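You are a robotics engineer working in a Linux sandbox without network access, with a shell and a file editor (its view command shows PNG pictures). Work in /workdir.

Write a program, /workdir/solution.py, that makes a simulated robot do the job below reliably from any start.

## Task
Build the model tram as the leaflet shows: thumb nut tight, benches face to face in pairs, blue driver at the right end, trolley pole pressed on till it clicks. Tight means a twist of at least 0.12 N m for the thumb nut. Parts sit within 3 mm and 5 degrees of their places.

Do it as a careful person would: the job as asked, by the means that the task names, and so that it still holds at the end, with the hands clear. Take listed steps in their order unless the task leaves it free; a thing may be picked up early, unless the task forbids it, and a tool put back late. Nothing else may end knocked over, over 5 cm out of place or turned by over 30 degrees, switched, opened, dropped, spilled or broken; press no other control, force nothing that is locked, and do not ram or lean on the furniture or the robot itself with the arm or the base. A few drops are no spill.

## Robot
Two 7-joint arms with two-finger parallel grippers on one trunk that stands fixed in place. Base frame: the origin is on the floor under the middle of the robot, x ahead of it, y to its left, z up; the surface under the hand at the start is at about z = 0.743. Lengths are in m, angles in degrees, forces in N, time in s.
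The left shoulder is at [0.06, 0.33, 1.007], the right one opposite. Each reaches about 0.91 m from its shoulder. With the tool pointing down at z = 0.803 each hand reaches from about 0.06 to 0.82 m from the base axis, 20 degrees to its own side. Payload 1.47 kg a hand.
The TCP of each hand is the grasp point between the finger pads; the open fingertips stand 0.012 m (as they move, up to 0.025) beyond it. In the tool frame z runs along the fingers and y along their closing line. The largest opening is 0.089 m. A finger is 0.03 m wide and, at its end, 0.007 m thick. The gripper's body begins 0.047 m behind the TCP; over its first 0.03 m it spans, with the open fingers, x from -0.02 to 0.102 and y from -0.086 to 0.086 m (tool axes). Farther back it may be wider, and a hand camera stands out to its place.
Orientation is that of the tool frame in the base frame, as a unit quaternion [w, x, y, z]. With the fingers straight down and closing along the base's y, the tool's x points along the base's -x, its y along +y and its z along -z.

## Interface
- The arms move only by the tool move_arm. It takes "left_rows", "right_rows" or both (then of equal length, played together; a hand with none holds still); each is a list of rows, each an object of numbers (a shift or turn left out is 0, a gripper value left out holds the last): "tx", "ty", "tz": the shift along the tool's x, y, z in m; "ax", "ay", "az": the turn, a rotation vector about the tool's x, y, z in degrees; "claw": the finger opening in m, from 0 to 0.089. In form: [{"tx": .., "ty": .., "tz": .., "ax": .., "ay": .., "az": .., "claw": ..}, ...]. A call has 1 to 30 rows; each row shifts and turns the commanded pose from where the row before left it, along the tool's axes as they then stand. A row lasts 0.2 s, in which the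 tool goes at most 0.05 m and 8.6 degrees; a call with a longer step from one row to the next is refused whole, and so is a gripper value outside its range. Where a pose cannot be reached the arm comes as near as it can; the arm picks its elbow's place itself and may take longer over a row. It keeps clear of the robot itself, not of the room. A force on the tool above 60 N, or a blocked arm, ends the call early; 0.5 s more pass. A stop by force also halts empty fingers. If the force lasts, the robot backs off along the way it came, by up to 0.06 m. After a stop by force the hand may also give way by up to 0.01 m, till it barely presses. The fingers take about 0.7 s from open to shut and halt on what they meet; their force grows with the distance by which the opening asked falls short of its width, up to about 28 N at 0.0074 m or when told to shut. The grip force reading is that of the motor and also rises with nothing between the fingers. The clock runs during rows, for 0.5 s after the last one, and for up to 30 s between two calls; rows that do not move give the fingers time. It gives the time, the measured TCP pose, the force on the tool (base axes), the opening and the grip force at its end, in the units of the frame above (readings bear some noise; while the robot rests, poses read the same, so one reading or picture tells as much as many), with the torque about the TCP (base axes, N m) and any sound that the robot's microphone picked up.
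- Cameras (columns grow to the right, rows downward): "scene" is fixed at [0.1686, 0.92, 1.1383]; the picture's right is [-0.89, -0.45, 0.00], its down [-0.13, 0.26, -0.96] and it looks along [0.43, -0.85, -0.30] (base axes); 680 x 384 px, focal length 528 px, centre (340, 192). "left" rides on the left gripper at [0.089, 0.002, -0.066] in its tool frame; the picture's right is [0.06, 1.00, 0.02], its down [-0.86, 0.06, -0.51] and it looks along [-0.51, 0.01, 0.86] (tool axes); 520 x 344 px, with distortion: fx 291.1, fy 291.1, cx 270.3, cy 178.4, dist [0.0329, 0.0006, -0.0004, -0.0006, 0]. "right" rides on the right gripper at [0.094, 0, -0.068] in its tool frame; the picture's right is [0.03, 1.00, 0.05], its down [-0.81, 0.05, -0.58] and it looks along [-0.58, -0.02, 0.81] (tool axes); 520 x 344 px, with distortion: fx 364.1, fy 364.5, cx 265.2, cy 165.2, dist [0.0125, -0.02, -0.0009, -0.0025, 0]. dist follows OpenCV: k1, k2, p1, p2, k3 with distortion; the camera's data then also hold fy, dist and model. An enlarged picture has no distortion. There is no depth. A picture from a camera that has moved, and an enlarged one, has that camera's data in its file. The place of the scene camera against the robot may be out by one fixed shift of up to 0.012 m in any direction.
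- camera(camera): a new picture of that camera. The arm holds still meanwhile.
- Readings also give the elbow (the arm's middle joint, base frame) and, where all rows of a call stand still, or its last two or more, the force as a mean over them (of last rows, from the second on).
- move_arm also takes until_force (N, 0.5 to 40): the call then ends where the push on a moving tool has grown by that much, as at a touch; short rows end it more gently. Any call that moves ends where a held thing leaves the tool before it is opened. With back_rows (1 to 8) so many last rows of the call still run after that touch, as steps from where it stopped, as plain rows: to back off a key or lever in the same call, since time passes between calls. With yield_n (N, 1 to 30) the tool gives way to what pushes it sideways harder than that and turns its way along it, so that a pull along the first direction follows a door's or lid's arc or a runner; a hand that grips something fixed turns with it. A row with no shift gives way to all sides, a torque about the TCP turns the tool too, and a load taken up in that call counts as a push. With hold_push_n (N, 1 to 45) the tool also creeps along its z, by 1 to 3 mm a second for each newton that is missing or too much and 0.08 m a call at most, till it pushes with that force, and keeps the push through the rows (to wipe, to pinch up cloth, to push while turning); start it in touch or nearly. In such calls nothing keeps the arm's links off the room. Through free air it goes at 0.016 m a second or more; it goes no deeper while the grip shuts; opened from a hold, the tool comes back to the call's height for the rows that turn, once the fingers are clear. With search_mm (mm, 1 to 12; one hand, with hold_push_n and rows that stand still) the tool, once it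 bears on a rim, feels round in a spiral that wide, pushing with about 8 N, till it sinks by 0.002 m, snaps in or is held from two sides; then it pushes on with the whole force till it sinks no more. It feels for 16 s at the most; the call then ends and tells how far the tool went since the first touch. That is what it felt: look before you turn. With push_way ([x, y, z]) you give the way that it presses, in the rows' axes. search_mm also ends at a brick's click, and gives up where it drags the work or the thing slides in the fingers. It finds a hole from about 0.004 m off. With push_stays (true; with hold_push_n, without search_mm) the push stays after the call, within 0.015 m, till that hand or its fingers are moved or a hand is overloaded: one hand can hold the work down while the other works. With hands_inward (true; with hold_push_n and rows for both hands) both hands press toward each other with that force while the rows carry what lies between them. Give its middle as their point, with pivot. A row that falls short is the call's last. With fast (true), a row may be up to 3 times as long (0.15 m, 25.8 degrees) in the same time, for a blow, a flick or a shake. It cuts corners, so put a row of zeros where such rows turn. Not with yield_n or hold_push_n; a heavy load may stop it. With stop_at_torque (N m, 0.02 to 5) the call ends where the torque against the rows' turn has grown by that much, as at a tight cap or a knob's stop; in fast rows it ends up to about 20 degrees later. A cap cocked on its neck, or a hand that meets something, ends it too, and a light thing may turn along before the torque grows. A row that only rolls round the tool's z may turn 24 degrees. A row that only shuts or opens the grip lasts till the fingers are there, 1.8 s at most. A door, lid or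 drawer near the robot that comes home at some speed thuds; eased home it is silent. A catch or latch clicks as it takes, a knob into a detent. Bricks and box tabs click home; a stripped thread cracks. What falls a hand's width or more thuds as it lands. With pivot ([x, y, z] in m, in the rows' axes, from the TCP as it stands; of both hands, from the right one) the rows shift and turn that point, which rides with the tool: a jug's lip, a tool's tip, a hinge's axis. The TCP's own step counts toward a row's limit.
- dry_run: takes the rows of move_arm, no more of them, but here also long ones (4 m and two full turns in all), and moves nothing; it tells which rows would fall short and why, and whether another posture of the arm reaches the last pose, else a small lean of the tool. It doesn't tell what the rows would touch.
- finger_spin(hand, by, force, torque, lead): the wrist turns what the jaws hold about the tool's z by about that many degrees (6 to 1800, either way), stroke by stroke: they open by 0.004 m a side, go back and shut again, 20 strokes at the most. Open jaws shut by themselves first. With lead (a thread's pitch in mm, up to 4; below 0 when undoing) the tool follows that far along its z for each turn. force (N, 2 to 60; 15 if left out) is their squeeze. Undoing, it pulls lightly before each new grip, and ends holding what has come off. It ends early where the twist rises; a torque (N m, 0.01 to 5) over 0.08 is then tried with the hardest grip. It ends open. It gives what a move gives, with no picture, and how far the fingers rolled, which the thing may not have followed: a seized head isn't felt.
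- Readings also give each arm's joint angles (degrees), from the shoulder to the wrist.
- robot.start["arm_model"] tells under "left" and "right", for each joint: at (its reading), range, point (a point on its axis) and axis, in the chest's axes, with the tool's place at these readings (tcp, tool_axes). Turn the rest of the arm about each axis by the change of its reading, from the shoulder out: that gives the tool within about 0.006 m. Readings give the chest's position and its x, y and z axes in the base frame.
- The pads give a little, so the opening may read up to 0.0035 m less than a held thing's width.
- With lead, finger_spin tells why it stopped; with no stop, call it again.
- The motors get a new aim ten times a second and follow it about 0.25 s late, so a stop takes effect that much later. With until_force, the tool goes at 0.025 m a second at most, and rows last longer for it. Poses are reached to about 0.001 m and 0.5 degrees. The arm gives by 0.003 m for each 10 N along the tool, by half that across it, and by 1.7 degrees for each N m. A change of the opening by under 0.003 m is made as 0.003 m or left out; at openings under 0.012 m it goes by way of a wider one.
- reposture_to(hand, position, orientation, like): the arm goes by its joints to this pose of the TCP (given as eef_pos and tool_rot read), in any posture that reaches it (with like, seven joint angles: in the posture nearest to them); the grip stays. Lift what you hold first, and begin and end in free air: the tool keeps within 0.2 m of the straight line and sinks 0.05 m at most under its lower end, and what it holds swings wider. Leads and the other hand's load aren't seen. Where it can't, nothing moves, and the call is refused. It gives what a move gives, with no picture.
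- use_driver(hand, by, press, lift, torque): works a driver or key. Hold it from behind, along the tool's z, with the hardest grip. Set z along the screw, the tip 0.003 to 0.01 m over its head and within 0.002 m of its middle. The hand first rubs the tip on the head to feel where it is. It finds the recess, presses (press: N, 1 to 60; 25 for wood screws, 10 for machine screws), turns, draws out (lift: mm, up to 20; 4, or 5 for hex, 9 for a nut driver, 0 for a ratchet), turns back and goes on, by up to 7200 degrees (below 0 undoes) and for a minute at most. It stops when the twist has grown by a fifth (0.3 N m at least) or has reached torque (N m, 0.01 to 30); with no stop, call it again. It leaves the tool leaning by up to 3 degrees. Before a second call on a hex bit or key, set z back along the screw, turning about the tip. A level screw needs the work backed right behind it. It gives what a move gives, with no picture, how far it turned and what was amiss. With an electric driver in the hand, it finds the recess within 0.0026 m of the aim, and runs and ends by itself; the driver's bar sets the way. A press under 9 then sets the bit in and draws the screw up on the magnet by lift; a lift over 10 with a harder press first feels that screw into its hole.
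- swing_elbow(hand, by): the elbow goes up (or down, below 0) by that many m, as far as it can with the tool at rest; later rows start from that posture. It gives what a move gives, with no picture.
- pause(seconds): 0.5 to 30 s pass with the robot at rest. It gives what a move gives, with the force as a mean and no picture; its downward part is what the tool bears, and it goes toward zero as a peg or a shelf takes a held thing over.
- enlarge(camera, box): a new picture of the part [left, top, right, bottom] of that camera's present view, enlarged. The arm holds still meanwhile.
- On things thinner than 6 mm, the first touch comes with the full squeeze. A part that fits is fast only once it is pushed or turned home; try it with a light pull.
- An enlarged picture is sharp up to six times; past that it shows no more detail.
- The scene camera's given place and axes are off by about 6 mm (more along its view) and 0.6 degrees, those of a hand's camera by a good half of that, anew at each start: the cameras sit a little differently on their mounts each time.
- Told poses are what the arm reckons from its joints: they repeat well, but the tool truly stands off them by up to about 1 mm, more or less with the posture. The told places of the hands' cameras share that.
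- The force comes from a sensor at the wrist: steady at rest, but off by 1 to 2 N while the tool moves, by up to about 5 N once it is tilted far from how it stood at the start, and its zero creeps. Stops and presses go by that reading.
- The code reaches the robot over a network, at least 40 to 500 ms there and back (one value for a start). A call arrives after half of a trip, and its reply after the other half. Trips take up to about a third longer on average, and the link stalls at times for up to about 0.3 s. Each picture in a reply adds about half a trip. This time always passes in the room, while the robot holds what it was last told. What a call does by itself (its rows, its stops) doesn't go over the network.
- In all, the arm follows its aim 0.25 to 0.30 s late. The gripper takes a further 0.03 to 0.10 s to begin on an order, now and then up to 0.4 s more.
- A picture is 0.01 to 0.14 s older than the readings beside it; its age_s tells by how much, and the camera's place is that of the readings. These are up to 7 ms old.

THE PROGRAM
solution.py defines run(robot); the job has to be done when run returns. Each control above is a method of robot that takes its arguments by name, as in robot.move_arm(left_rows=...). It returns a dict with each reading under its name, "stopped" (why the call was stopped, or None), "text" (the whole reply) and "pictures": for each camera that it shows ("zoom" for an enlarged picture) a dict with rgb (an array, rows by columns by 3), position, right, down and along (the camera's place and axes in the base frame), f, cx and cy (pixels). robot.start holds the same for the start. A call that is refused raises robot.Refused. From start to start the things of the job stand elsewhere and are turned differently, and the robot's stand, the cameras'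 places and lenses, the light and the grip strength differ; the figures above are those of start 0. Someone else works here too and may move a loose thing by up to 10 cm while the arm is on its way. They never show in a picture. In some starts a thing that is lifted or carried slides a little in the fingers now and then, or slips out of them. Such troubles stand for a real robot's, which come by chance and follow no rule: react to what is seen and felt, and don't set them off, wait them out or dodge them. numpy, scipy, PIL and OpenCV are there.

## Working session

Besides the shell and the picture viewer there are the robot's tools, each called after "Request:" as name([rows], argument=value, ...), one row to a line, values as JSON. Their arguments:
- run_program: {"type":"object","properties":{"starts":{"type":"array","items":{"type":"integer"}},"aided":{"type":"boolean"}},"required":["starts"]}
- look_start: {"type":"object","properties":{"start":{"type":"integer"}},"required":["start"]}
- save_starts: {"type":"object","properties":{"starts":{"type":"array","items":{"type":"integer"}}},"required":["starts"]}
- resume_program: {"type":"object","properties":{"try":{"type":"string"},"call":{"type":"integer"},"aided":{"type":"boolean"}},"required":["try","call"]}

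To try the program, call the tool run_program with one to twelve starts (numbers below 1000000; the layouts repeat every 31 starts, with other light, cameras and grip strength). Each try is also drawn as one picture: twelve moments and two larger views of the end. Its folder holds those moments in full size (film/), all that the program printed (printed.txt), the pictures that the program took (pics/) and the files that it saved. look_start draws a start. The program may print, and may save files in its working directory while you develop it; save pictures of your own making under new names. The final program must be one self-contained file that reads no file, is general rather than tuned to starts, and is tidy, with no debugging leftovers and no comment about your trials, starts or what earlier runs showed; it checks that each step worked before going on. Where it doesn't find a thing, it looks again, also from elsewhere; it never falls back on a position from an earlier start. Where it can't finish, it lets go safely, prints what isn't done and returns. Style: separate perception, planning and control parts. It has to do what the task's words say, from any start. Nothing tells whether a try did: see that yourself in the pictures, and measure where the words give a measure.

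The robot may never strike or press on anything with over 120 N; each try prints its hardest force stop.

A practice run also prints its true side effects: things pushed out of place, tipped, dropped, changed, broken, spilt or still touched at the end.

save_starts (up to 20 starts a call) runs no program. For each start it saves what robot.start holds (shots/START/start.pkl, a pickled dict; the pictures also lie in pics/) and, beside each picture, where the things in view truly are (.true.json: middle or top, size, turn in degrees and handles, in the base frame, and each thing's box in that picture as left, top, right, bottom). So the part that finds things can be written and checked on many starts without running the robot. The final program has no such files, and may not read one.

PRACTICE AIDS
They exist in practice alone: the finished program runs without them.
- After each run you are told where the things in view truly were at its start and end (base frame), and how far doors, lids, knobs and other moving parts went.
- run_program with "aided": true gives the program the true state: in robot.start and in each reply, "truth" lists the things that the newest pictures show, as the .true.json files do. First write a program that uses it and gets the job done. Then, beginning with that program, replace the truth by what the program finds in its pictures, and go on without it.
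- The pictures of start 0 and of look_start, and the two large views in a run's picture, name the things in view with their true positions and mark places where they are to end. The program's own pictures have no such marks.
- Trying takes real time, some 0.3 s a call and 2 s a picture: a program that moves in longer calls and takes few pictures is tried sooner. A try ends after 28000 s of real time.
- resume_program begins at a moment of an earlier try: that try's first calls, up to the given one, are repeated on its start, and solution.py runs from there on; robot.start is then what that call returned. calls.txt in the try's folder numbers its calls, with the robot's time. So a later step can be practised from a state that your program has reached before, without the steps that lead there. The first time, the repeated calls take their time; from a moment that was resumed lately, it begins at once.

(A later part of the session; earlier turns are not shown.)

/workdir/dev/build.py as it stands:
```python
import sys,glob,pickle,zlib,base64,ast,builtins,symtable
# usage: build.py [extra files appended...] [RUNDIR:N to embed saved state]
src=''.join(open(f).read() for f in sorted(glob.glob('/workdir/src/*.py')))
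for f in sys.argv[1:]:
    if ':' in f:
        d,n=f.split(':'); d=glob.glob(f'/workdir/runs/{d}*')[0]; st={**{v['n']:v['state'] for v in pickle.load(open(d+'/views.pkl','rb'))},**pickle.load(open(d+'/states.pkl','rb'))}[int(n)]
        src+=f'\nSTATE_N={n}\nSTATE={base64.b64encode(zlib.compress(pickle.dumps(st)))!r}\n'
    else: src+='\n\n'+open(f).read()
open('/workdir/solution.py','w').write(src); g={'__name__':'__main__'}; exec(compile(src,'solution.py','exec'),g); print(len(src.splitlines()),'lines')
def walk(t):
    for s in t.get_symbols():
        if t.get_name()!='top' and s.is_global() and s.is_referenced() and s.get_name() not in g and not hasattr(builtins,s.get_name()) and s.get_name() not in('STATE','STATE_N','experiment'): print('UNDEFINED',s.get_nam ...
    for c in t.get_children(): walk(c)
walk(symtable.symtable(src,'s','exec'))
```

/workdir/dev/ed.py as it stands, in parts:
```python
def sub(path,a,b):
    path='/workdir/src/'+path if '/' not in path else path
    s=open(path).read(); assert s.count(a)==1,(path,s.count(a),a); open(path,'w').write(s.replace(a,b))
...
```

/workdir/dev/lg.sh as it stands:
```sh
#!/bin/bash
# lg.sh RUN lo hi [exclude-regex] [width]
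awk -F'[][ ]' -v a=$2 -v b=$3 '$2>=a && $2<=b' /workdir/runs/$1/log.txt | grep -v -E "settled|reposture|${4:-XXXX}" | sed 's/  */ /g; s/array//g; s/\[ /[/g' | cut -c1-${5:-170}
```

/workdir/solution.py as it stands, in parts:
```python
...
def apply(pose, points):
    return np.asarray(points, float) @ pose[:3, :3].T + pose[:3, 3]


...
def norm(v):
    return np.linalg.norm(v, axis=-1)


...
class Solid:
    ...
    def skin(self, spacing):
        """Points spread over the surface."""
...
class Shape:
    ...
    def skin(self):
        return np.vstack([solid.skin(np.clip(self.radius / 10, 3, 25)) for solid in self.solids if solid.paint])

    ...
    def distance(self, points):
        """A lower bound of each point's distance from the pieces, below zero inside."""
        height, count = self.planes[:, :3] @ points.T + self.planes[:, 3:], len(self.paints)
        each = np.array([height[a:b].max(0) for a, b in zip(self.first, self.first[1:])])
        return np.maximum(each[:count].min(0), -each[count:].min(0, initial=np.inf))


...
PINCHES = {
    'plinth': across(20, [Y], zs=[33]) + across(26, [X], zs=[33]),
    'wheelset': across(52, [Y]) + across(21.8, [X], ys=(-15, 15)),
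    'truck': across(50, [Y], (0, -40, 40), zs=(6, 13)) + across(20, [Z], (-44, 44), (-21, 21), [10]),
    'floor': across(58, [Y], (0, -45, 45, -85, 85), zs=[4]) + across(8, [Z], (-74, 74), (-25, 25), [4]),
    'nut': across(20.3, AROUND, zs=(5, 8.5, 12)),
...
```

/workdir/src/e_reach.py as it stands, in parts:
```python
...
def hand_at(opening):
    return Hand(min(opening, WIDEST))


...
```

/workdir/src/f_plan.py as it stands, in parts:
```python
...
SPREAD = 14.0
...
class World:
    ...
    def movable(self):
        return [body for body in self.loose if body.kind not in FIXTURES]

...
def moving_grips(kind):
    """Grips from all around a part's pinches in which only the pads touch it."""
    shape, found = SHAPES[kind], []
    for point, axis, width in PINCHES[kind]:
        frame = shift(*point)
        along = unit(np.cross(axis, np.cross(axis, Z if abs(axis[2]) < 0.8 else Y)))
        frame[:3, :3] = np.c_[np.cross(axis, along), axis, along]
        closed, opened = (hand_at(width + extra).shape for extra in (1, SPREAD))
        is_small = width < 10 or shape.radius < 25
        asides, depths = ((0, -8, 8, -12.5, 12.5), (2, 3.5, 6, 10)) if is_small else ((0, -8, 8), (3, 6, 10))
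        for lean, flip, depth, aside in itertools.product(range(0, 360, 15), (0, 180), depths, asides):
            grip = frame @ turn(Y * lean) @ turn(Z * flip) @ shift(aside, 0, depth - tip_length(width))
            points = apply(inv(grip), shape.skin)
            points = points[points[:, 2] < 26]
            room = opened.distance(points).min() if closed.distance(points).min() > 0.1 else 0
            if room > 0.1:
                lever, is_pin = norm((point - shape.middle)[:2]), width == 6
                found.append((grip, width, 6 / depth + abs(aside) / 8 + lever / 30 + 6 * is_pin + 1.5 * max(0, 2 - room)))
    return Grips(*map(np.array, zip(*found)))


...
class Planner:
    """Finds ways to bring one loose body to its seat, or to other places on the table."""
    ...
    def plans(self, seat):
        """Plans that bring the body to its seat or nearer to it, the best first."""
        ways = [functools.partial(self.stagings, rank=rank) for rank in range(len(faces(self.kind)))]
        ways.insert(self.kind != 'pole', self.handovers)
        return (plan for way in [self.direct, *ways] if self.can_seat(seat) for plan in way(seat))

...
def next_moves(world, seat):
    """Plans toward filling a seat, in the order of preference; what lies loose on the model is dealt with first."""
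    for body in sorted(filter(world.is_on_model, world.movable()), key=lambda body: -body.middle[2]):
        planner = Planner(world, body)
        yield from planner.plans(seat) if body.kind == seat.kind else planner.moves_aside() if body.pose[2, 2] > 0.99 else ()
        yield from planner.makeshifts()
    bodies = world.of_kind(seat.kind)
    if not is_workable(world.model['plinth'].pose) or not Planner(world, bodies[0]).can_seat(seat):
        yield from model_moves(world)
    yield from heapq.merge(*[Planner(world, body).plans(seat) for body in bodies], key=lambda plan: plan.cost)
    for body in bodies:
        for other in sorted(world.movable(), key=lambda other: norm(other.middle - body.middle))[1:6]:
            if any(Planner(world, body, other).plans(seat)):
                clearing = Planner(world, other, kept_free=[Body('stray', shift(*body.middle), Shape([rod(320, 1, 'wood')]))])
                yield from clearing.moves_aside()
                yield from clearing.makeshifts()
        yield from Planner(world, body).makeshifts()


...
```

```bash
cd /workdir && cat src/a_geometry.py src/e_reach.py
```

```text
"""Builds the model tram of the leaflet with two arms and their hand cameras.

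Lengths are in mm and angles in degrees; poses are 4 x 4 matrices in the base frame.
The parts: geometry, the kit's shapes, perception, planning, control, and the job itself.
"""
import contextlib
import functools
import heapq
import itertools
import re
from dataclasses import dataclass, replace

import cv2
import numpy as np
from numpy.linalg import inv
from scipy.ndimage import grey_closing, maximum_filter1d
from scipy.optimize import least_squares
from scipy.spatial import ConvexHull
from scipy.spatial.transform import Rotation


# ======================================================================================
# Geometry
# ======================================================================================

X, Y, Z = np.eye(3)


def shift(x=0.0, y=0.0, z=0.0):
    pose = np.eye(4)
    pose[:3, 3] = x, y, z
    return pose


def turn(rotvec):
    pose = np.eye(4)
    pose[:3, :3] = cv2.Rodrigues(np.radians(np.asarray(rotvec, float)))[0]
    return pose


def rotvec_of(pose):
    return Rotation.from_matrix(pose[:3, :3]).as_rotvec(degrees=True)


def apply(pose, points):
    return np.asarray(points, float) @ pose[:3, :3].T + pose[:3, 3]


def apply_each(poses, points):
    return points @ np.swapaxes(poses[..., :3, :3], -1, -2) + poses[..., None, :3, 3]


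def nudge(pose, step, about=None):
    """The pose shifted by step[:3] and turned by step[3:] (outer axes) about a point."""
    about = pose[:3, 3] if about is None else about
    return shift(*(about + step[:3])) @ turn(step[3:]) @ shift(*-about) @ pose


def gap(pose, origin, point=(0, 0, 0)):
    """The step that takes origin to pose, turning about a point that rides on them."""
    return np.r_[apply(pose, point) - apply(origin, point), rotvec_of(pose @ inv(origin))]


def norm(v):
    return np.linalg.norm(v, axis=-1)


def dot(a, b):
    return (a * b).sum(-1, keepdims=True)


def unit(v):
    return v / np.maximum(norm(v), 1e-12)[..., None]


def wrap(angle):
    return (angle + 180.0) % 360.0 - 180.0


def heading(v):
    return np.degrees(np.arctan2(v[1], v[0]))


def angle_between(a, b):
    return np.degrees(np.arccos(np.clip(unit(a) @ unit(b), -1, 1)))


def swing(a, b):
    """The rotation vector that turns direction a into direction b."""
    axis = np.cross(a, b)
    if norm(axis) < 1e-9:
        axis = np.cross(a, X if abs(a[0]) < 0.9 else Y)
    return unit(axis) * angle_between(a, b)


class Solid:
    """A convex piece of a shape; without a paint it is cut out of the other pieces of its group."""

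    def __init__(self, points, paint, group=0):
        self.points, self.paint, self.group = np.asarray(points, float), paint, group

    def moved(self, pose, group=0):
        return Solid(apply(pose, self.points), self.paint, group)

    def skin(self, spacing):
        """Points spread over the surface."""
        points = []
        for corners in self.points[ConvexHull(self.points).simplices]:
            count = int(1.5 * norm(corners - np.roll(corners, 1, 0)).max() / spacing) + 1
            i, j = np.triu_indices(count + 1)
            points.append(np.c_[i, j - i, count - j] @ corners / count)
        points = np.vstack([self.points, *points])
        return points[np.unique(np.rint(points / spacing), axis=0, return_index=True)[1]]

    def faces_and_edges(self):
        hull = ConvexHull(self.points)
        same = np.abs(hull.equations[:, None] - hull.equations[None]).max(2) < 1e-6
        kept, face = np.unique(same.argmax(1), return_inverse=True)
        edges = [(*np.delete(corners, k), face[i], face[j])
                 for i, (corners, others) in enumerate(zip(hull.simplices, hull.neighbors))
                 for k, j in enumerate(others) if face[i] < face[j]]
        return hull.equations[kept], np.array(edges)


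def span(extent):
    return (-extent / 2, extent / 2) if np.isscalar(extent) else extent


def block(xs, ys, zs, paint=None, at=(0, 0)):
    """A box; each extent is a (from, to) pair or a centred size."""
    return Solid(np.array(list(itertools.product(span(xs), span(ys), span(zs)))) + (*at, 0), paint)


def lathe(profile, paint=None, at=(0, 0), sides=16):
    """A round piece about z from (diameter, z) pairs."""
    a = np.arange(sides) * 2 * np.pi / sides
    ring = np.c_[np.cos(a), np.sin(a), 0 * a] * np.pi / sides / np.sin(np.pi / sides) / 2
    return Solid(np.vstack([ring * d + (*at, z) for d, z in profile]), paint)


def rod(diameter, zs, paint=None, at=(0, 0), sides=16):
    return lathe([(diameter, z) for z in span(zs)], paint, at, sides)


class Shape:
    """A rigid thing made of convex pieces: it can be hit by rays and knows its edges."""

    def __init__(self, solids):
        self.solids = solids = sorted(solids, key=lambda s: s.paint is None)
        self.paints = np.array([PAINT[s.paint] for s in solids if s.paint])
        self.groups = np.array([s.group for s in solids])
        planes, edges = zip(*[s.faces_and_edges() for s in solids])
        self.first = np.cumsum([0] + [len(p) for p in planes])
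        offsets = np.cumsum([0] + [len(s.points) for s in solids])
        self.planes = np.vstack(planes)
        self.vertices = np.vstack([s.points for s in solids])
        self.edges = np.vstack([e + (v, v, f, f) for e, v, f in zip(edges, offsets, self.first)])
        self.hollow = self.edges[:, 2] >= self.first[len(self.paints)]
        self.smooth = (self.planes[self.edges[:, 2], :3] * self.planes[self.edges[:, 3], :3]).sum(1) > 0.85
        points = self.vertices[:offsets[len(self.paints)]]
        self.hull = points[ConvexHull(points).vertices]
        self.low, self.high = points.min(0), points.max(0)
        self.middle = (self.low + self.high) / 2
        self.radius = norm(self.hull - self.middle).max()

    def skin(self):
        return np.vstack([solid.skin(np.clip(self.radius / 10, 3, 25)) for solid in self.solids if solid.paint])

    def cast(self, eye, rays):
        """Distance, surface normal and paint where unit rays from one eye first hit."""
        depth, normal, paint = np.full(len(rays), np.inf), np.zeros((len(rays), 3)), np.zeros(len(rays), int)
        slabs = (np.array([self.low, self.high])[:, None] - eye) / (rays + 1e-12)
        near = np.flatnonzero(np.maximum(slabs.min(0).max(1), 0) < slabs.max(0).min(1))
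        if not len(near):
            return depth, normal, paint
        slope = (self.planes[:, :3] @ rays[near].T + 1e-12).astype(np.float32)
        reach = -(self.planes @ np.r_[eye, 1]).astype(np.float32)[:, None] / slope
        entry, leave = np.where(slope < 0, reach, -np.inf), np.where(slope > 0, reach, np.inf)
        ranges = list(zip(self.first, self.first[1:]))
        t_in = np.array([entry[a:b].max(0) for a, b in ranges])
        t_out = np.array([leave[a:b].min(0) for a, b in ranges])
        count = len(self.paints)
        t = t_in[:count]
        for cut in range(count, len(ranges)):
            akin = self.groups[:count, None] == self.groups[cut]
            t = np.where(akin & (t > t_in[cut] - 0.01) & (t < t_out[cut]), t_out[cut], t)
        t = np.where((t < t_out[:count] - 0.01) & (t > 0), t, np.inf)
        best = t.min(0)
        hit = np.isfinite(best)
        plane = (reach[:, hit] == best[hit]).argmax(0)
        depth[near], paint[near] = best, self.paints[t.argmin(0)]
        normal[near[hit]] = self.planes[plane, :3] * -np.sign(slope[plane, np.flatnonzero(hit)])[:, None]
        return depth, normal, paint

    def outline(self, eye):
        """The edges that may show from an eye, as pairs of vertex numbers."""
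        facing = (self.planes @ np.r_[eye, 1] > 0)[self.edges[:, 2:]]
        sharp = ~self.smooth & (facing.any(1) | self.hollow)
        return self.edges[sharp | (~self.hollow & (facing[:, 0] != facing[:, 1])), :2]

    def distance(self, points):
        """A lower bound of each point's distance from the pieces, below zero inside."""
        height, count = self.planes[:, :3] @ points.T + self.planes[:, 3:], len(self.paints)
        each = np.array([height[a:b].max(0) for a, b in zip(self.first, self.first[1:])])
        return np.maximum(each[:count].min(0), -each[count:].min(0, initial=np.inf))


class Assembly(Shape):
    """The shape of several bodies that move as one."""

    def __init__(self, members):
        super().__init__([solid.moved(body.pose, k) for k, body in enumerate(members) for solid in body.shape.solids])
        self.members = members


class Body:
    """A shape at a pose."""

    def __init__(self, kind, pose, shape=None):
        self.kind, self.pose, self.shape = kind, pose, shape or SHAPES[kind]
        self.examined = False

    def at(self, pose):
        return Body(self.kind, pose, self.shape)

    def members(self):
        if isinstance(self.shape, Assembly):
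            return [member.at(self.pose @ member.pose) for member in self.shape.members]
        return [self]

    def is_same(self, other):
        return self.kind == other.kind and norm(self.middle - other.middle) < 11

    def penetrates(self, other, share=0.03):
        """Whether more than a share of it lies deeper inside another body than errors of fitting explain."""
        return (other.shape.distance(apply(inv(other.pose) @ self.pose, self.shape.skin)) < -1.2).mean() > share

    @property
    def middle(self):
        return apply(self.pose, self.shape.middle)

    @property
    def hull(self):
        return apply(self.pose, self.shape.hull)

    def surroundings(self, margin):
        return (self.hull[:, None] + margin * np.vstack([np.eye(3), -np.eye(3)])).reshape(-1, 3)


def cast(bodies, eye, rays):
    """Distance, normal, paint and body number (-1 for none) of each ray's first hit."""
    depth, normal = np.full(len(rays), 1e5), np.tile(Z, (len(rays), 1))
    paint, owner = np.full(len(rays), PAINT['table']), np.full(len(rays), -1)
    for number, body in enumerate(bodies):
        rotation = body.pose[:3, :3]
        d, n, p = body.shape.cast(apply(inv(body.pose), eye), rays @ rotation)
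        first = d < depth
        depth[first], normal[first], paint[first], owner[first] = d[first], n[first] @ rotation.T, p[first], number
    return depth, normal, paint, owner


# ======================================================================================
# Planning: what an arm reaches, and ways that keep the hand off things
# ======================================================================================

SIDES = {'left': 1, 'right': -1}
OTHER = {'left': 'right', 'right': 'left'}
WIDEST = 88.5
DOWN = np.diag([1.0, -1.0, -1.0, 1.0])


def shoulder(side):
    return np.array([60.0, 330.0 * SIDES[side], 1007.0])


class Posture:
    """How an arm with its elbow up stands for each of an array of tool poses."""
    UPPER, FORE, FORE_KINK, OFFSET, HAND = 297.7, 351.2, np.radians(12.75), 76.0, 247.0

    def __init__(self, poses, side):
        along = poses[..., :3, 2]
        flange = poses[..., :3, 3] - self.HAND * along - shoulder(side)
        outward = unit(np.cross(along, np.cross(Z, flange)))
        for _ in range(6):
            wrist = flange - self.OFFSET * outward
            length = np.clip(norm(wrist), 100, self.UPPER + self.FORE - 0.01)[..., None]
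            dip = np.arccos((length ** 2 + self.FORE ** 2 - self.UPPER ** 2) / (2 * length * self.FORE))
            way, hinge = unit(wrist), unit(np.cross(Z, wrist))
            self.forearm = way * np.cos(dip + self.FORE_KINK) + np.cross(hinge, way) * np.sin(dip + self.FORE_KINK)
            axis = np.cross(self.forearm, along)
            sense = np.where(dot(axis, hinge) < -0.1, -1.0, 1.0)
            outward = unit(outward + 1.5 * unit(np.cross(along, axis * sense)))
        self.wrist, self.stretch = wrist + shoulder(side), norm(wrist)
        self.bend = (sense * np.degrees(np.arccos(np.clip(dot(self.forearm, along), -1, 1))))[..., 0]
        self.roll = heading((dot(poses[..., :3, 0], outward), dot(poses[..., :3, 1], outward)))[..., 0]
        self.twist = heading((dot(axis * sense, hinge), dot(axis * sense, np.cross(hinge, self.forearm))))[..., 0]

    @property
    def strain(self):
        """Zero in comfort, growing toward the arm's limits, and infinite past them."""
        def past(value, easy, limit):
            return np.maximum(0, (value - easy) / (limit - easy))

        shares = np.array([past(self.stretch, 615, 647), past(self.stretch, 260, 170),
                           past(np.abs(self.roll), 125, 165), past(self.bend, 125, 160)])
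        return np.where(shares.max(0) < 1, 3 * (shares ** 2).sum(0) + 3 * np.minimum(1, past(self.bend, 22, 5)), np.inf)


def within_reach(poses, side):
    """Tool poses drawn in toward the shoulder as far as the arm's length asks."""
    posture, poses = Posture(poses, side), poses.copy()
    poses[..., :2, 3] -= unit((posture.wrist - shoulder(side))[..., :2]) * np.maximum(0, posture.stretch - 644)[..., None]
    return poses


def tip_length(opening):
    """How far the fingertips stand beyond the TCP."""
    return np.sqrt(54.7 ** 2 - (opening / 2 - 9.4) ** 2) - 29.7


def fingers_at(tool, opening):
    return [Body('finger', tool @ turn((0, 0, angle)) @ shift(0, opening / 2, tip_length(opening)))
            for angle in (0, 180)]


def lean_and_yaw(pose, side, roll=None):
    """A tool's lean off the vertical, and its yaw counted on from the middle of the wrist's range."""
    lean = swing(-Z, pose[:3, 2])
    posture = Posture(pose, side)
    near = heading(posture.wrist - shoulder(side)) + (posture.roll if roll is None else roll)
    return np.r_[lean[:2], near + wrap(heading((turn(-lean) @ pose)[:3, 0]) - near)]


def sweep(start, goal, side, roll):
    """Poses on the straight line between two, turning the way that the wrist allows."""
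    first, last = np.r_[start[:3, 3], lean_and_yaw(start, side, roll)], np.r_[goal[:3, 3], lean_and_yaw(goal, side)]
    count = int(max(norm((last - first)[:3]) / 40, norm((last - first)[3:]) / 8)) + 2
    return np.array([shift(*p[:3]) @ turn((*p[3:5], 0)) @ turn(Z * p[5]) @ DOWN
                     for p in np.linspace(first, last, count)])


class Hand:
    """The room that a gripper takes at an opening: as a shape, and as points on fingers, body and wrist."""
    BODY = [block((-22, 30), 106, (-80, -47), 'white'), block(74, 106, (-150, -80), 'white'),
            block((-57, -31), 32, (-122, -80), 'finger'), block((73, 113), 40, (-102, -62), 'finger'),
            Solid([(x, y, z) for x, z in ((37, -120), (37, -140), (85, -90), (85, -105)) for y in (-9, 9)], 'finger')]
    WRIST = rod(96, (-295, -150), 'white', sides=8)

    def __init__(self, opening):
        pieces = [[solid.moved(finger.pose) for finger in fingers_at(np.eye(4), opening)]
                  for solid in SHAPES['finger'].solids]
        self.shape = Shape([*sum(pieces, []), *self.BODY, self.WRIST])
        self.fingers = np.vstack([solid.skin(4) for solid in sum(pieces[:3], [])])
        self.body = np.vstack([solid.skin(14) for solid in pieces[3] + self.BODY])
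        self.wrist = self.WRIST.skin(30)


@functools.cache
def hand_at(opening):
    return Hand(min(opening, WIDEST))


def waiting_pose(table, side):
    """Where a hand waits while the other one works: as far out to its side as walls allow."""
    spots = [np.r_[apply(turn(Z * SIDES[side] * angle), X * 370)[:2] + shoulder(side)[:2], table.level + 230]
             for angle in range(55, -5, -5)]
    return shift(*next((spot for spot in spots if table.wall_gap(spot) > 110), spots[-1])) @ DOWN


class Terrain:
    """The heights of the things on the table, each spread sideways by a few margins."""
    CELL, CORNER, CELLS = 2.0, np.array([0.0, -1000.0]), np.array([700, 1000])
    TALLEST_LOOSE = 60.0

    def __init__(self, table, bodies):
        self.table = table
        self.other_hand = {side: waiting_pose(table, other)[:2, 3] + (20, 0) for side, other in OTHER.items()}
        self.top = np.full(self.CELLS[::-1], table.level, np.float32)
        pieces = [apply(body.pose, solid.points) for body in bodies for solid in body.shape.solids if solid.paint]
        for points in sorted(pieces, key=lambda points: points[:, 2].max()):
            cv2.fillConvexPoly(self.top, cv2.convexHull(self.cells(points)), float(points[:, 2].max()))
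        self.spread = {margin: cv2.dilate(self.top, np.ones((margin + 1,) * 2, np.uint8)) for margin in (2, 8, 22, 40)}

    def cells(self, points):
        return np.clip(np.rint((points[..., :2] - self.CORNER) / self.CELL), 0, self.CELLS - 1).astype(np.int32)

    def height(self, points, margin=2):
        cells = self.cells(points)
        return self.spread[margin][cells[..., 1], cells[..., 0]]

    def above(self, points, margin):
        return (points[..., 2] - self.height(points, margin)).min(-1)

    def free_radius(self, points):
        empty = cv2.distanceTransform((self.top < self.table.level + 1).astype(np.uint8), cv2.DIST_L2, 5)
        cells = self.cells(points)
        return np.minimum(self.CELL * empty[cells[..., 1], cells[..., 0]], self.table.edge_gap(points) - 25)

    def headroom(self, poses, opening, side, margins=(2, 8)):
        """How far tool poses could sink before hand or forearm meet something; far below zero where they cannot be."""
        below, beside = self._room(poses, opening, side, margins)
        return np.where(beside > 0, below, -1000)

    def _room(self, poses, opening, side, margins):
        """The room below hand and forearm, and beside them toward the walls and the other hand."""
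        hand, posture = hand_at(round(opening)), Posture(poses, side)
        ring = np.array([(0, 0, -55), *[apply(turn(Z * angle), (55, 0, -35)) for angle in range(0, 360, 45)]])
        arm = np.concatenate([apply_each(poses, hand.wrist),
                              *[(posture.wrist - back * posture.forearm)[..., None, :] + ring for back in (0, 90, 180)]], -2)
        body = apply_each(poses, hand.body)
        below = np.min([self.above(apply_each(poses, hand.fingers), margins[0]),
                        self.above(body, margins[1]) - 5, self.above(arm, 22) - 10], 0)
        beside = np.min([self.table.wall_gap(body).min(-1) + 10, self.table.wall_gap(arm).min(-1) - 15,
                         *[norm(points[..., :2] - self.other_hand[side]).min(-1) - 115 for points in (body, arm)]], 0)
        return below, beside

    def _room_on_way(self, arm, poses, margins):
        """The room below hand, forearm and load at each of some poses, and beside them."""
        below, beside = self._room(poses, arm.opening, arm.side, margins)
        if arm.load:
            skin = apply_each(poses @ arm.load.pose, arm.load.shape.skin)
            below = np.minimum(below, self.above(skin, margins[2]) - 2 - arm.load.shape.radius / 10)
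        return below, beside

    def route(self, arm, goal):
        """Poses from an arm's present one to a goal, or None. They arch over things; a well-held load is kept low."""
        poses, stays_low = sweep(arm.aim, goal, arm.side, arm.roll), arm.load and arm.load.examined
        for _ in range(4):
            room, beside = self._room_on_way(arm, poses, (22, 22, 40))
            if beside.min() > min(0, beside[0]) - 5:
                break
            poses[:, 1, 3] -= 25 * SIDES[arm.side] * np.sin(np.linspace(0, np.pi, len(poses)))
        else:
            return None
        for end in (slice(3), slice(-3, None)):
            room[end] = np.maximum(room[end], self._room_on_way(arm, poses[end], (8, 8, 8))[0] - 110)
        if len(poses) > 2 and not stays_low:
            lowest = [hand_at(round(arm.opening)).fingers, *([arm.load.hull] if arm.load else [])]
            heights = apply_each(poses, np.vstack(lowest))[..., 2].min(-1) - self.table.level
            room = np.minimum(room, heights - self.TALLEST_LOOSE)
        if room.min() < -250:
            return None
        needed = maximum_filter1d(poses[:, 2, 3] - room + 14, 3)
        arch = np.minimum(np.maximum.accumulate(needed), np.maximum.accumulate(needed[::-1])[::-1])
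        poses[:, 2, 3] = grey_closing(needed, 3) if stays_low and len(poses) > 3 else np.maximum(poses[:, 2, 3], arch)
        poses = within_reach(poses, arm.side)
        return [poses[0], *poses, poses[-1], goal]
```

```bash
cd /workdir/dev && cat > /tmp/cnt.py <<'E'
import sys,time; sys.path.insert(0,'/workdir')
from solution import *
for k in PINCHES:
    t=time.time(); g=moving_grips(k); print(k,len(g.poses),{float(w):int((g.widths==w).sum()) for w in np.unique(g.widths)},round(g.costs.mean(),2),round(time.time()-t,1))
E
python3 build.py && python3 /tmp/cnt.py
cat > /tmp/e.py <<'E'
from ed import *
sub('f_plan.py',"""        closed, opened = (hand_at(width + extra).shape for extra in (1, SPREAD))
""","""        closed, opened = (hand_at(width + extra) for extra in (1, SPREAD))
""")
sub('f_plan.py',"""            points = apply(inv(grip), shape.skin)
            points = points[points[:, 2] < 26]
            room = opened.distance(points).min() if closed.distance(points).min() > 0.1 else 0
""","""            room = opened.room_around(shape, grip) if closed.room_around(shape, grip) > 0.1 else 0
""")
sub('e_reach.py',"""        self.wrist = self.WRIST.skin(30)
""","""        self.wrist, self.corners = self.WRIST.skin(30), np.vstack([solid.points for solid in sum(pieces[:2], [])])

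    def room_around(self, shape, grip):
        \"\"\"How far it keeps off a shape, at a pose in that shape's frame.\"\"\"
        points = apply(inv(grip), shape.skin)
        return min(self.shape.distance(points[points[:, 2] < 26]).min(), shape.distance(apply(grip, self.corners)).min())
""")
sub('f_plan.py',"""    for body in bodies:
        for other in sorted(world.movable(), key=lambda other: norm(other.middle - body.middle))[1:6]:
            if any(Planner(world, body, other).plans(seat)):
""","""    for body in bodies:
        is_barred = not any(Planner(world, body).plans(seat))
        for other in sorted(world.movable(), key=lambda other: norm(other.middle - body.middle))[1:6]:
            is_close = body.shape.distance(apply(inv(body.pose), other.hull)).min() < 25
            if (is_barred or is_close) and any(Planner(world, body, other).plans(seat)):
""")
E
python3 - < /tmp/e.py && python3 build.py && python3 /tmp/cnt.py
```

```text
3229 lines
plinth 285 {20.0: 133, 26.0: 152} 2.25 0.2
wheelset 1260 {21.8: 828, 52.0: 432} 2.21 0.3
truck 2883 {20.0: 907, 50.0: 1976} 3.04 0.7
floor 2868 {8.0: 1409, 58.0: 1459} 4.53 0.8
nut 17280 {20.3: 17280} 2.6 2.3
bench 5760 {16.0: 2880, 24.0: 2880} 2.78 1.1
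driver 12480 {12.0: 11520, 39.0: 960} 2.6 1.9
passenger 12480 {12.0: 11520, 39.0: 960} 2.6 1.8
side 5007 {4.0: 1164, 10.0: 458, 56.0: 3385} 3.37 1.1
cab 2053 {22.0: 989, 48.0: 1064} 2.23 0.8
roof 2958 {6.0: 1042, 7.0: 431, 38.3: 68, 56.0: 1417} 5.95 1.6
box 10560 {12.0: 5760, 26.0: 4800} 2.76 1.6
pole 15253 {2.3: 13416, 24.0: 1837} 2.91 2.6
3234 lines
plinth 271 {20.0: 121, 26.0: 150} 2.22 0.2
wheelset 1260 {21.8: 828, 52.0: 432} 2.21 0.5
truck 2877 {20.0: 901, 50.0: 1976} 3.04 0.9
floor 2868 {8.0: 1409, 58.0: 1459} 4.53 1.3
nut 17280 {20.3: 17280} 2.6 3.2
bench 5760 {16.0: 2880, 24.0: 2880} 2.78 1.4
driver 12480 {12.0: 11520, 39.0: 960} 2.6 2.6
passenger 12480 {12.0: 11520, 39.0: 960} 2.6 2.6
side 4985 {4.0: 1142, 10.0: 458, 56.0: 3385} 3.37 1.6
cab 1957 {22.0: 893, 48.0: 1064} 2.23 1.1
roof 2163 {6.0: 500, 7.0: 228, 38.3: 18, 56.0: 1417} 5.31 2.0
box 10560 {12.0: 5760, 26.0: 4800} 2.76 2.3
pole 15153 {2.3: 13324, 24.0: 1829} 2.92 3.9
```

```bash
cd /workdir/dev && head -c 1800 t26.py; echo ------; head -c 1800 t29.py; cd .. && python3 dev/build.py dev/log.py 060_start141:941
```

```text
from rv import *
def show(p): return p and f"{p.side} {p.body.kind} {p.body.middle.round()} {p.manner} c{p.cost:.1f} w{p.width} lean {angle_between(p.tool[:3,2],-Z):.0f} "+('seat' if p.goal is None else f"{'hand' if p.onward else 'to'} {p.goal[:3,3].round()} {p.goal[2,:3].round(1)}")
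for a in sys.argv[1:]:
    name,n=a.split(':'); R=Run(name); n=int(n); w=world_of(R.states[n] if n in R.states else R.meta[n]['state']); seat=[s for s in SEATS if s.name not in w.model][0]; t=time.time()
    print(a,seat.name,[(b.kind,b.middle.round(),b.pose[2,:3].round(2)) for b in w.movable() if w.is_on_model(b)],'->',show(next(next_moves(w,seat),None)),f'{time.time()-t:.0f}s')
------
# truth history of things: python3 t29.py RUN name
from rv import *
R=Run(sys.argv[1]); last={}
for n,d in R.meta.items():
    t=d['truth']; ts=t if isinstance(t,list) else sum(t.values(),[]) if t else []
    for x in ts:
        if sys.argv[2] in x['name']:
            p=next((v for k,v in x.items() if isinstance(v,list) and len(v)==3),None); p=np.round(np.array(p)*1000)
            seen=last.setdefault(x['name'],[]); m=[s for s in seen if np.linalg.norm(s[0]-p)<6]
            if m: m[0][2]=n
            else: seen.append([p,n,n])
for k,v in last.items(): print(k,[(p.astype(int).tolist(),a,b) for p,a,b in v])
3335 lines
```

Request:
resume_program(try="060_start141", call=941, aided=true)

```text
start 141: the program ran to its end; ended at 3685 s after 1115 calls; force stops 0; side effects: none; picture: runs/062_start141/film.png
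truly, at the start (base frame, m): cobbled plinth middle [0.605, 0.105, 0.771], turned -89.0 degrees; wheelset middle [0.544, 0.577, 0.75], turned 107.0 degrees; wheelset middle [0.456, -0.32, 0.75], turned -82.0 degrees; tram truck middle [0.392, 0.367, 0.752], turned 108.0 degrees; tram floor middle [0.424, 0.072, 0.743], turned -106.0 degrees; tram bench middle [0.495, -0.206, 0.754], turned -20.0 degrees; tram bench middle [0.461, -0.139, 0.754], turned -23.0 degrees; tram bench middle [0.62, 0.516, 0.754], turned 129.0 degrees; tram bench middle [0.406, -0.233, 0.754], turned 46.0 degrees; driver figure middle [0.462, -0.059, 0.759], turned 147.0 degrees; passenger figure middle [0.39, -0.082, 0.759], turned -122.0 degrees; tram side middle [0.482, 0.353, 0.771], turned -103.0 degrees; tram side middle [0.524, 0.343, 0.771], turned 77.0 degrees; tram cab middle [0.705, 0.089, 0.767], turned -115.0 degrees; tram cab middle [0.445, -0.258, 0.767], turned -4.0 degrees; tram roof middle [0.84, 0.343, 0.755], turned -177.0 degrees
truly, at the end (base frame, m): cobbled plinth middle [0.608, 0.104, 0.771], turned -89.0 degrees; wheelset middle [0.608, 0.072, 0.767], turned 91.0 degrees; tram truck middle [0.609, 0.104, 0.776], turned -89.0 degrees; tram floor middle [0.609, 0.104, 0.787], turned 91.0 degrees; tram bench middle [0.608, 0.128, 0.801], turned 91.0 degrees; tram bench middle [0.609, 0.08, 0.801], turned -89.0 degrees; tram bench middle [0.607, 0.158, 0.801], turned -88.0 degrees; tram bench middle [0.61, 0.05, 0.801], turned 91.0 degrees; passenger figure middle [0.607, 0.178, 0.806], turned -55.0 degrees; tram side middle [0.588, 0.103, 0.814], turned -89.0 degrees; tram side middle [0.63, 0.105, 0.814], turned 91.0 degrees; tram cab middle [0.607, 0.2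, 0.814], turned 91.0 degrees; tram cab middle [0.611, 0.009, 0.814], turned -89.0 degrees; tram roof middle [0.609, 0.103, 0.852], turned 91.0 degrees; destination box middle [0.608, 0.197, 0.853], turned 91.0 degrees; destination box middle [0.611, 0.009, 0.853], turned 91.0 degrees
Setback: the pole slipped out of the fingers
Setback: there is no way to get at the pole
Setback: there is no way to get at the pole
Setback: the pole is not where it was
Setback: there is no way to get at the pole
Giving up a step keeps failing
Not done: trolley pole, pressing the trolley pole on
```

```bash
cd /workdir && python3 dev/sl.py 062_start141 | cut -c1-1500; cd dev; python3 t29.py 062_start141 pole; ./lg.sh 062_start141 1060 1500 'settled|fit ' 200 | head -70
```

```text
062_start141  {I 10} |975 L:roof-mv45 |991 L:roof |1012 R:box |1043 L:box-mv0 |1065 L:box pin |1111 R:pole-mv9 |1128 R:pole-hand thud lost pin- pin- {I 3} pin- pin- pin- pin- pin- pin- pin- pin- pin- pin
  [1436] SETBACK there is no way to get at the pole 1
 pin
  [1454] SETBACK there is no way to get at the pole 1
 pin- pin- pin- pin- pin- pin- pin- pin- pin- pin- pin- pin- pin |1731 L:pole-hand
  [1735] SETBACK the pole is not where it was 1
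 pin- pin- pin- pin- {I 3} pin- pin- pin- pin- pin- pin- pin- pin- pin- pin- pin- pin- pin
  [2056] END real 1547 cpu 424 elbow -0.4121 MB 454

trolley pole [([717, -76, 747], 1079, 1116), ([761, -121, 769], 1124, 1124), ([760, -121, 747], 1134, 1134), ([760, -122, 762], 1140, 1140), ([584, -177, 839], 1151, 1164), ([573, 16, 761], 1170, 2042)]
pole rest [([684, -201, 747], 1102, 2038)]
[1063 1820s] felt True 5.13 above goal; xy [0.25 -0.19] F [0.7 0.8 1.6]
[1063 1820s] note box [640. 360. 748.] -60 [0. 0. 1.]
[1065 1822s] PLAN left destination box left box [640. 360. 748.] cost 0.0 w26 lean 0 up [0. 0. 1.] seat
[1074 1839s] grasp 26.0/26 [-1.54 0. -0.94 0. -0.16 0. ] [0.9 0.9 1.5]
[1086 1857s] felt True 1.74 above goal; xy [0.41 -0.05] F [1.3 0.6 1.8]
[1087 1862s] slipped in: F [0.6 0.7 1.1] at [0.35 -0.76 1.13]
[1088 1864s] felt True 4.83 above goal; xy [0.27 -0.22] F [0.4 1. 1.9]
[1088 1864s] HEIGHT left destination box -0.17 F [0.4 1. 1.9] T [-0.17 0.09 0. ] off [0.26 0.14 -0.17]
[1111 1899s] PIN pole [717. -75. 748.] 12 (([718., -76., 748.]), ([0.16, 0.99, 0.01])) 0.74
[1111 1899s] PLAN trolley pole right pole [718. -76. 748.] cost 22.8 w2.3 lean 9 up [0.2 1. 0. ] [757. -85. 752.] [0.2 1. 0. ] to 10
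[1120 1931s] grasp 4.0/2.3 [-0.23 0. -0.18 -0. -0.05 -0. ] [-0.7 -0.7 -1. ]
[1126 1942s] felt True 4.58 above goal; xy [0.1 -0.37] F [-0.7 -0.7 -0.5]
[1126 1942s] note pole [760. -120. 748.] 51 [0.17 0.99 0.02]
[1128 1945s] PLAN trolley pole right pole [760. -120. 748.] cost 14.0 w2.3 lean 38 up [0.2 1. 0. ] handover [564. -180. 810.]
[1138 1961s] grasp 4.0/2.3 [0.87 0. -0.98 0. 0.3 -0. ] [-0.3 -0.7 -1.2]
[1156 1992s] grasp 24.0/24 [0.67 0. 0.67 0. 0.06 0. ] [-0.3 1.6 1.8]
[1166 2009s] < move_arm heard: thud | stopped in row 15 (left hand): the held thing left the tool; the commanded pose is now the measured one
[1166 2009s] SETBACK the pole slipped out of the fingers 1
[1191 2048s] PIN pole [560. -85. 752.] 38 None 0.62
[1206 2076s] PIN pole [578. -24. 761.] 38 None 0.74
[1230 2112s] INSPECTED 3 []
[1253 2153s] PIN pole [327. -0. 749.] 38 None 0.25
[1271 2185s] PIN pole [324. 154. 749.] 38 None 0.23
[1303 2237s] PIN pole [335. -222. 749.] 38 None 0.25
[1317 2264s] PIN pole [330. -162. 749.] 38 None 0.28
[1334 2293s] PIN pole [336. -369. 749.] 38 None 0.25
[1346 2317s] PIN pole [334. -451. 748.] 38 None 0.25
[1370 2359s] PIN pole [330. -104. 749.] 38 None 0.23
[1387 2387s] PIN pole [338. -265. 749.] 38 None 0.29
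[1410 2426s] PIN pole [344. -495. 748.] 38 None 0.24
[1436 2473s] PIN pole [610. 187. 860.] 38 (([630., 123., 809.]), ([-0.03, -0.98, -0.17])) 0.65
[1436 2473s] note pole [630. 123. 809.] 100 [-0.03 -0.98 -0.17]
[1436 2473s] SETBACK there is no way to get at the pole 1
[1454 2530s] PIN pole [630. 123. 862.] 38 (([627., 95., 811.]), ([-0.14, 0.96, 0.23])) 0.72
[1454 2530s] note pole [627. 95. 811.] -92 [-0.14 0.96 0.23]
[1454 2530s] SETBACK there is no way to get at the pole 1
[1473 2590s] PIN pole [627. 95. 871.] 38 None 0.71
[1485 2614s] PIN pole [629. 127. 860.] 38 None 0.69
```

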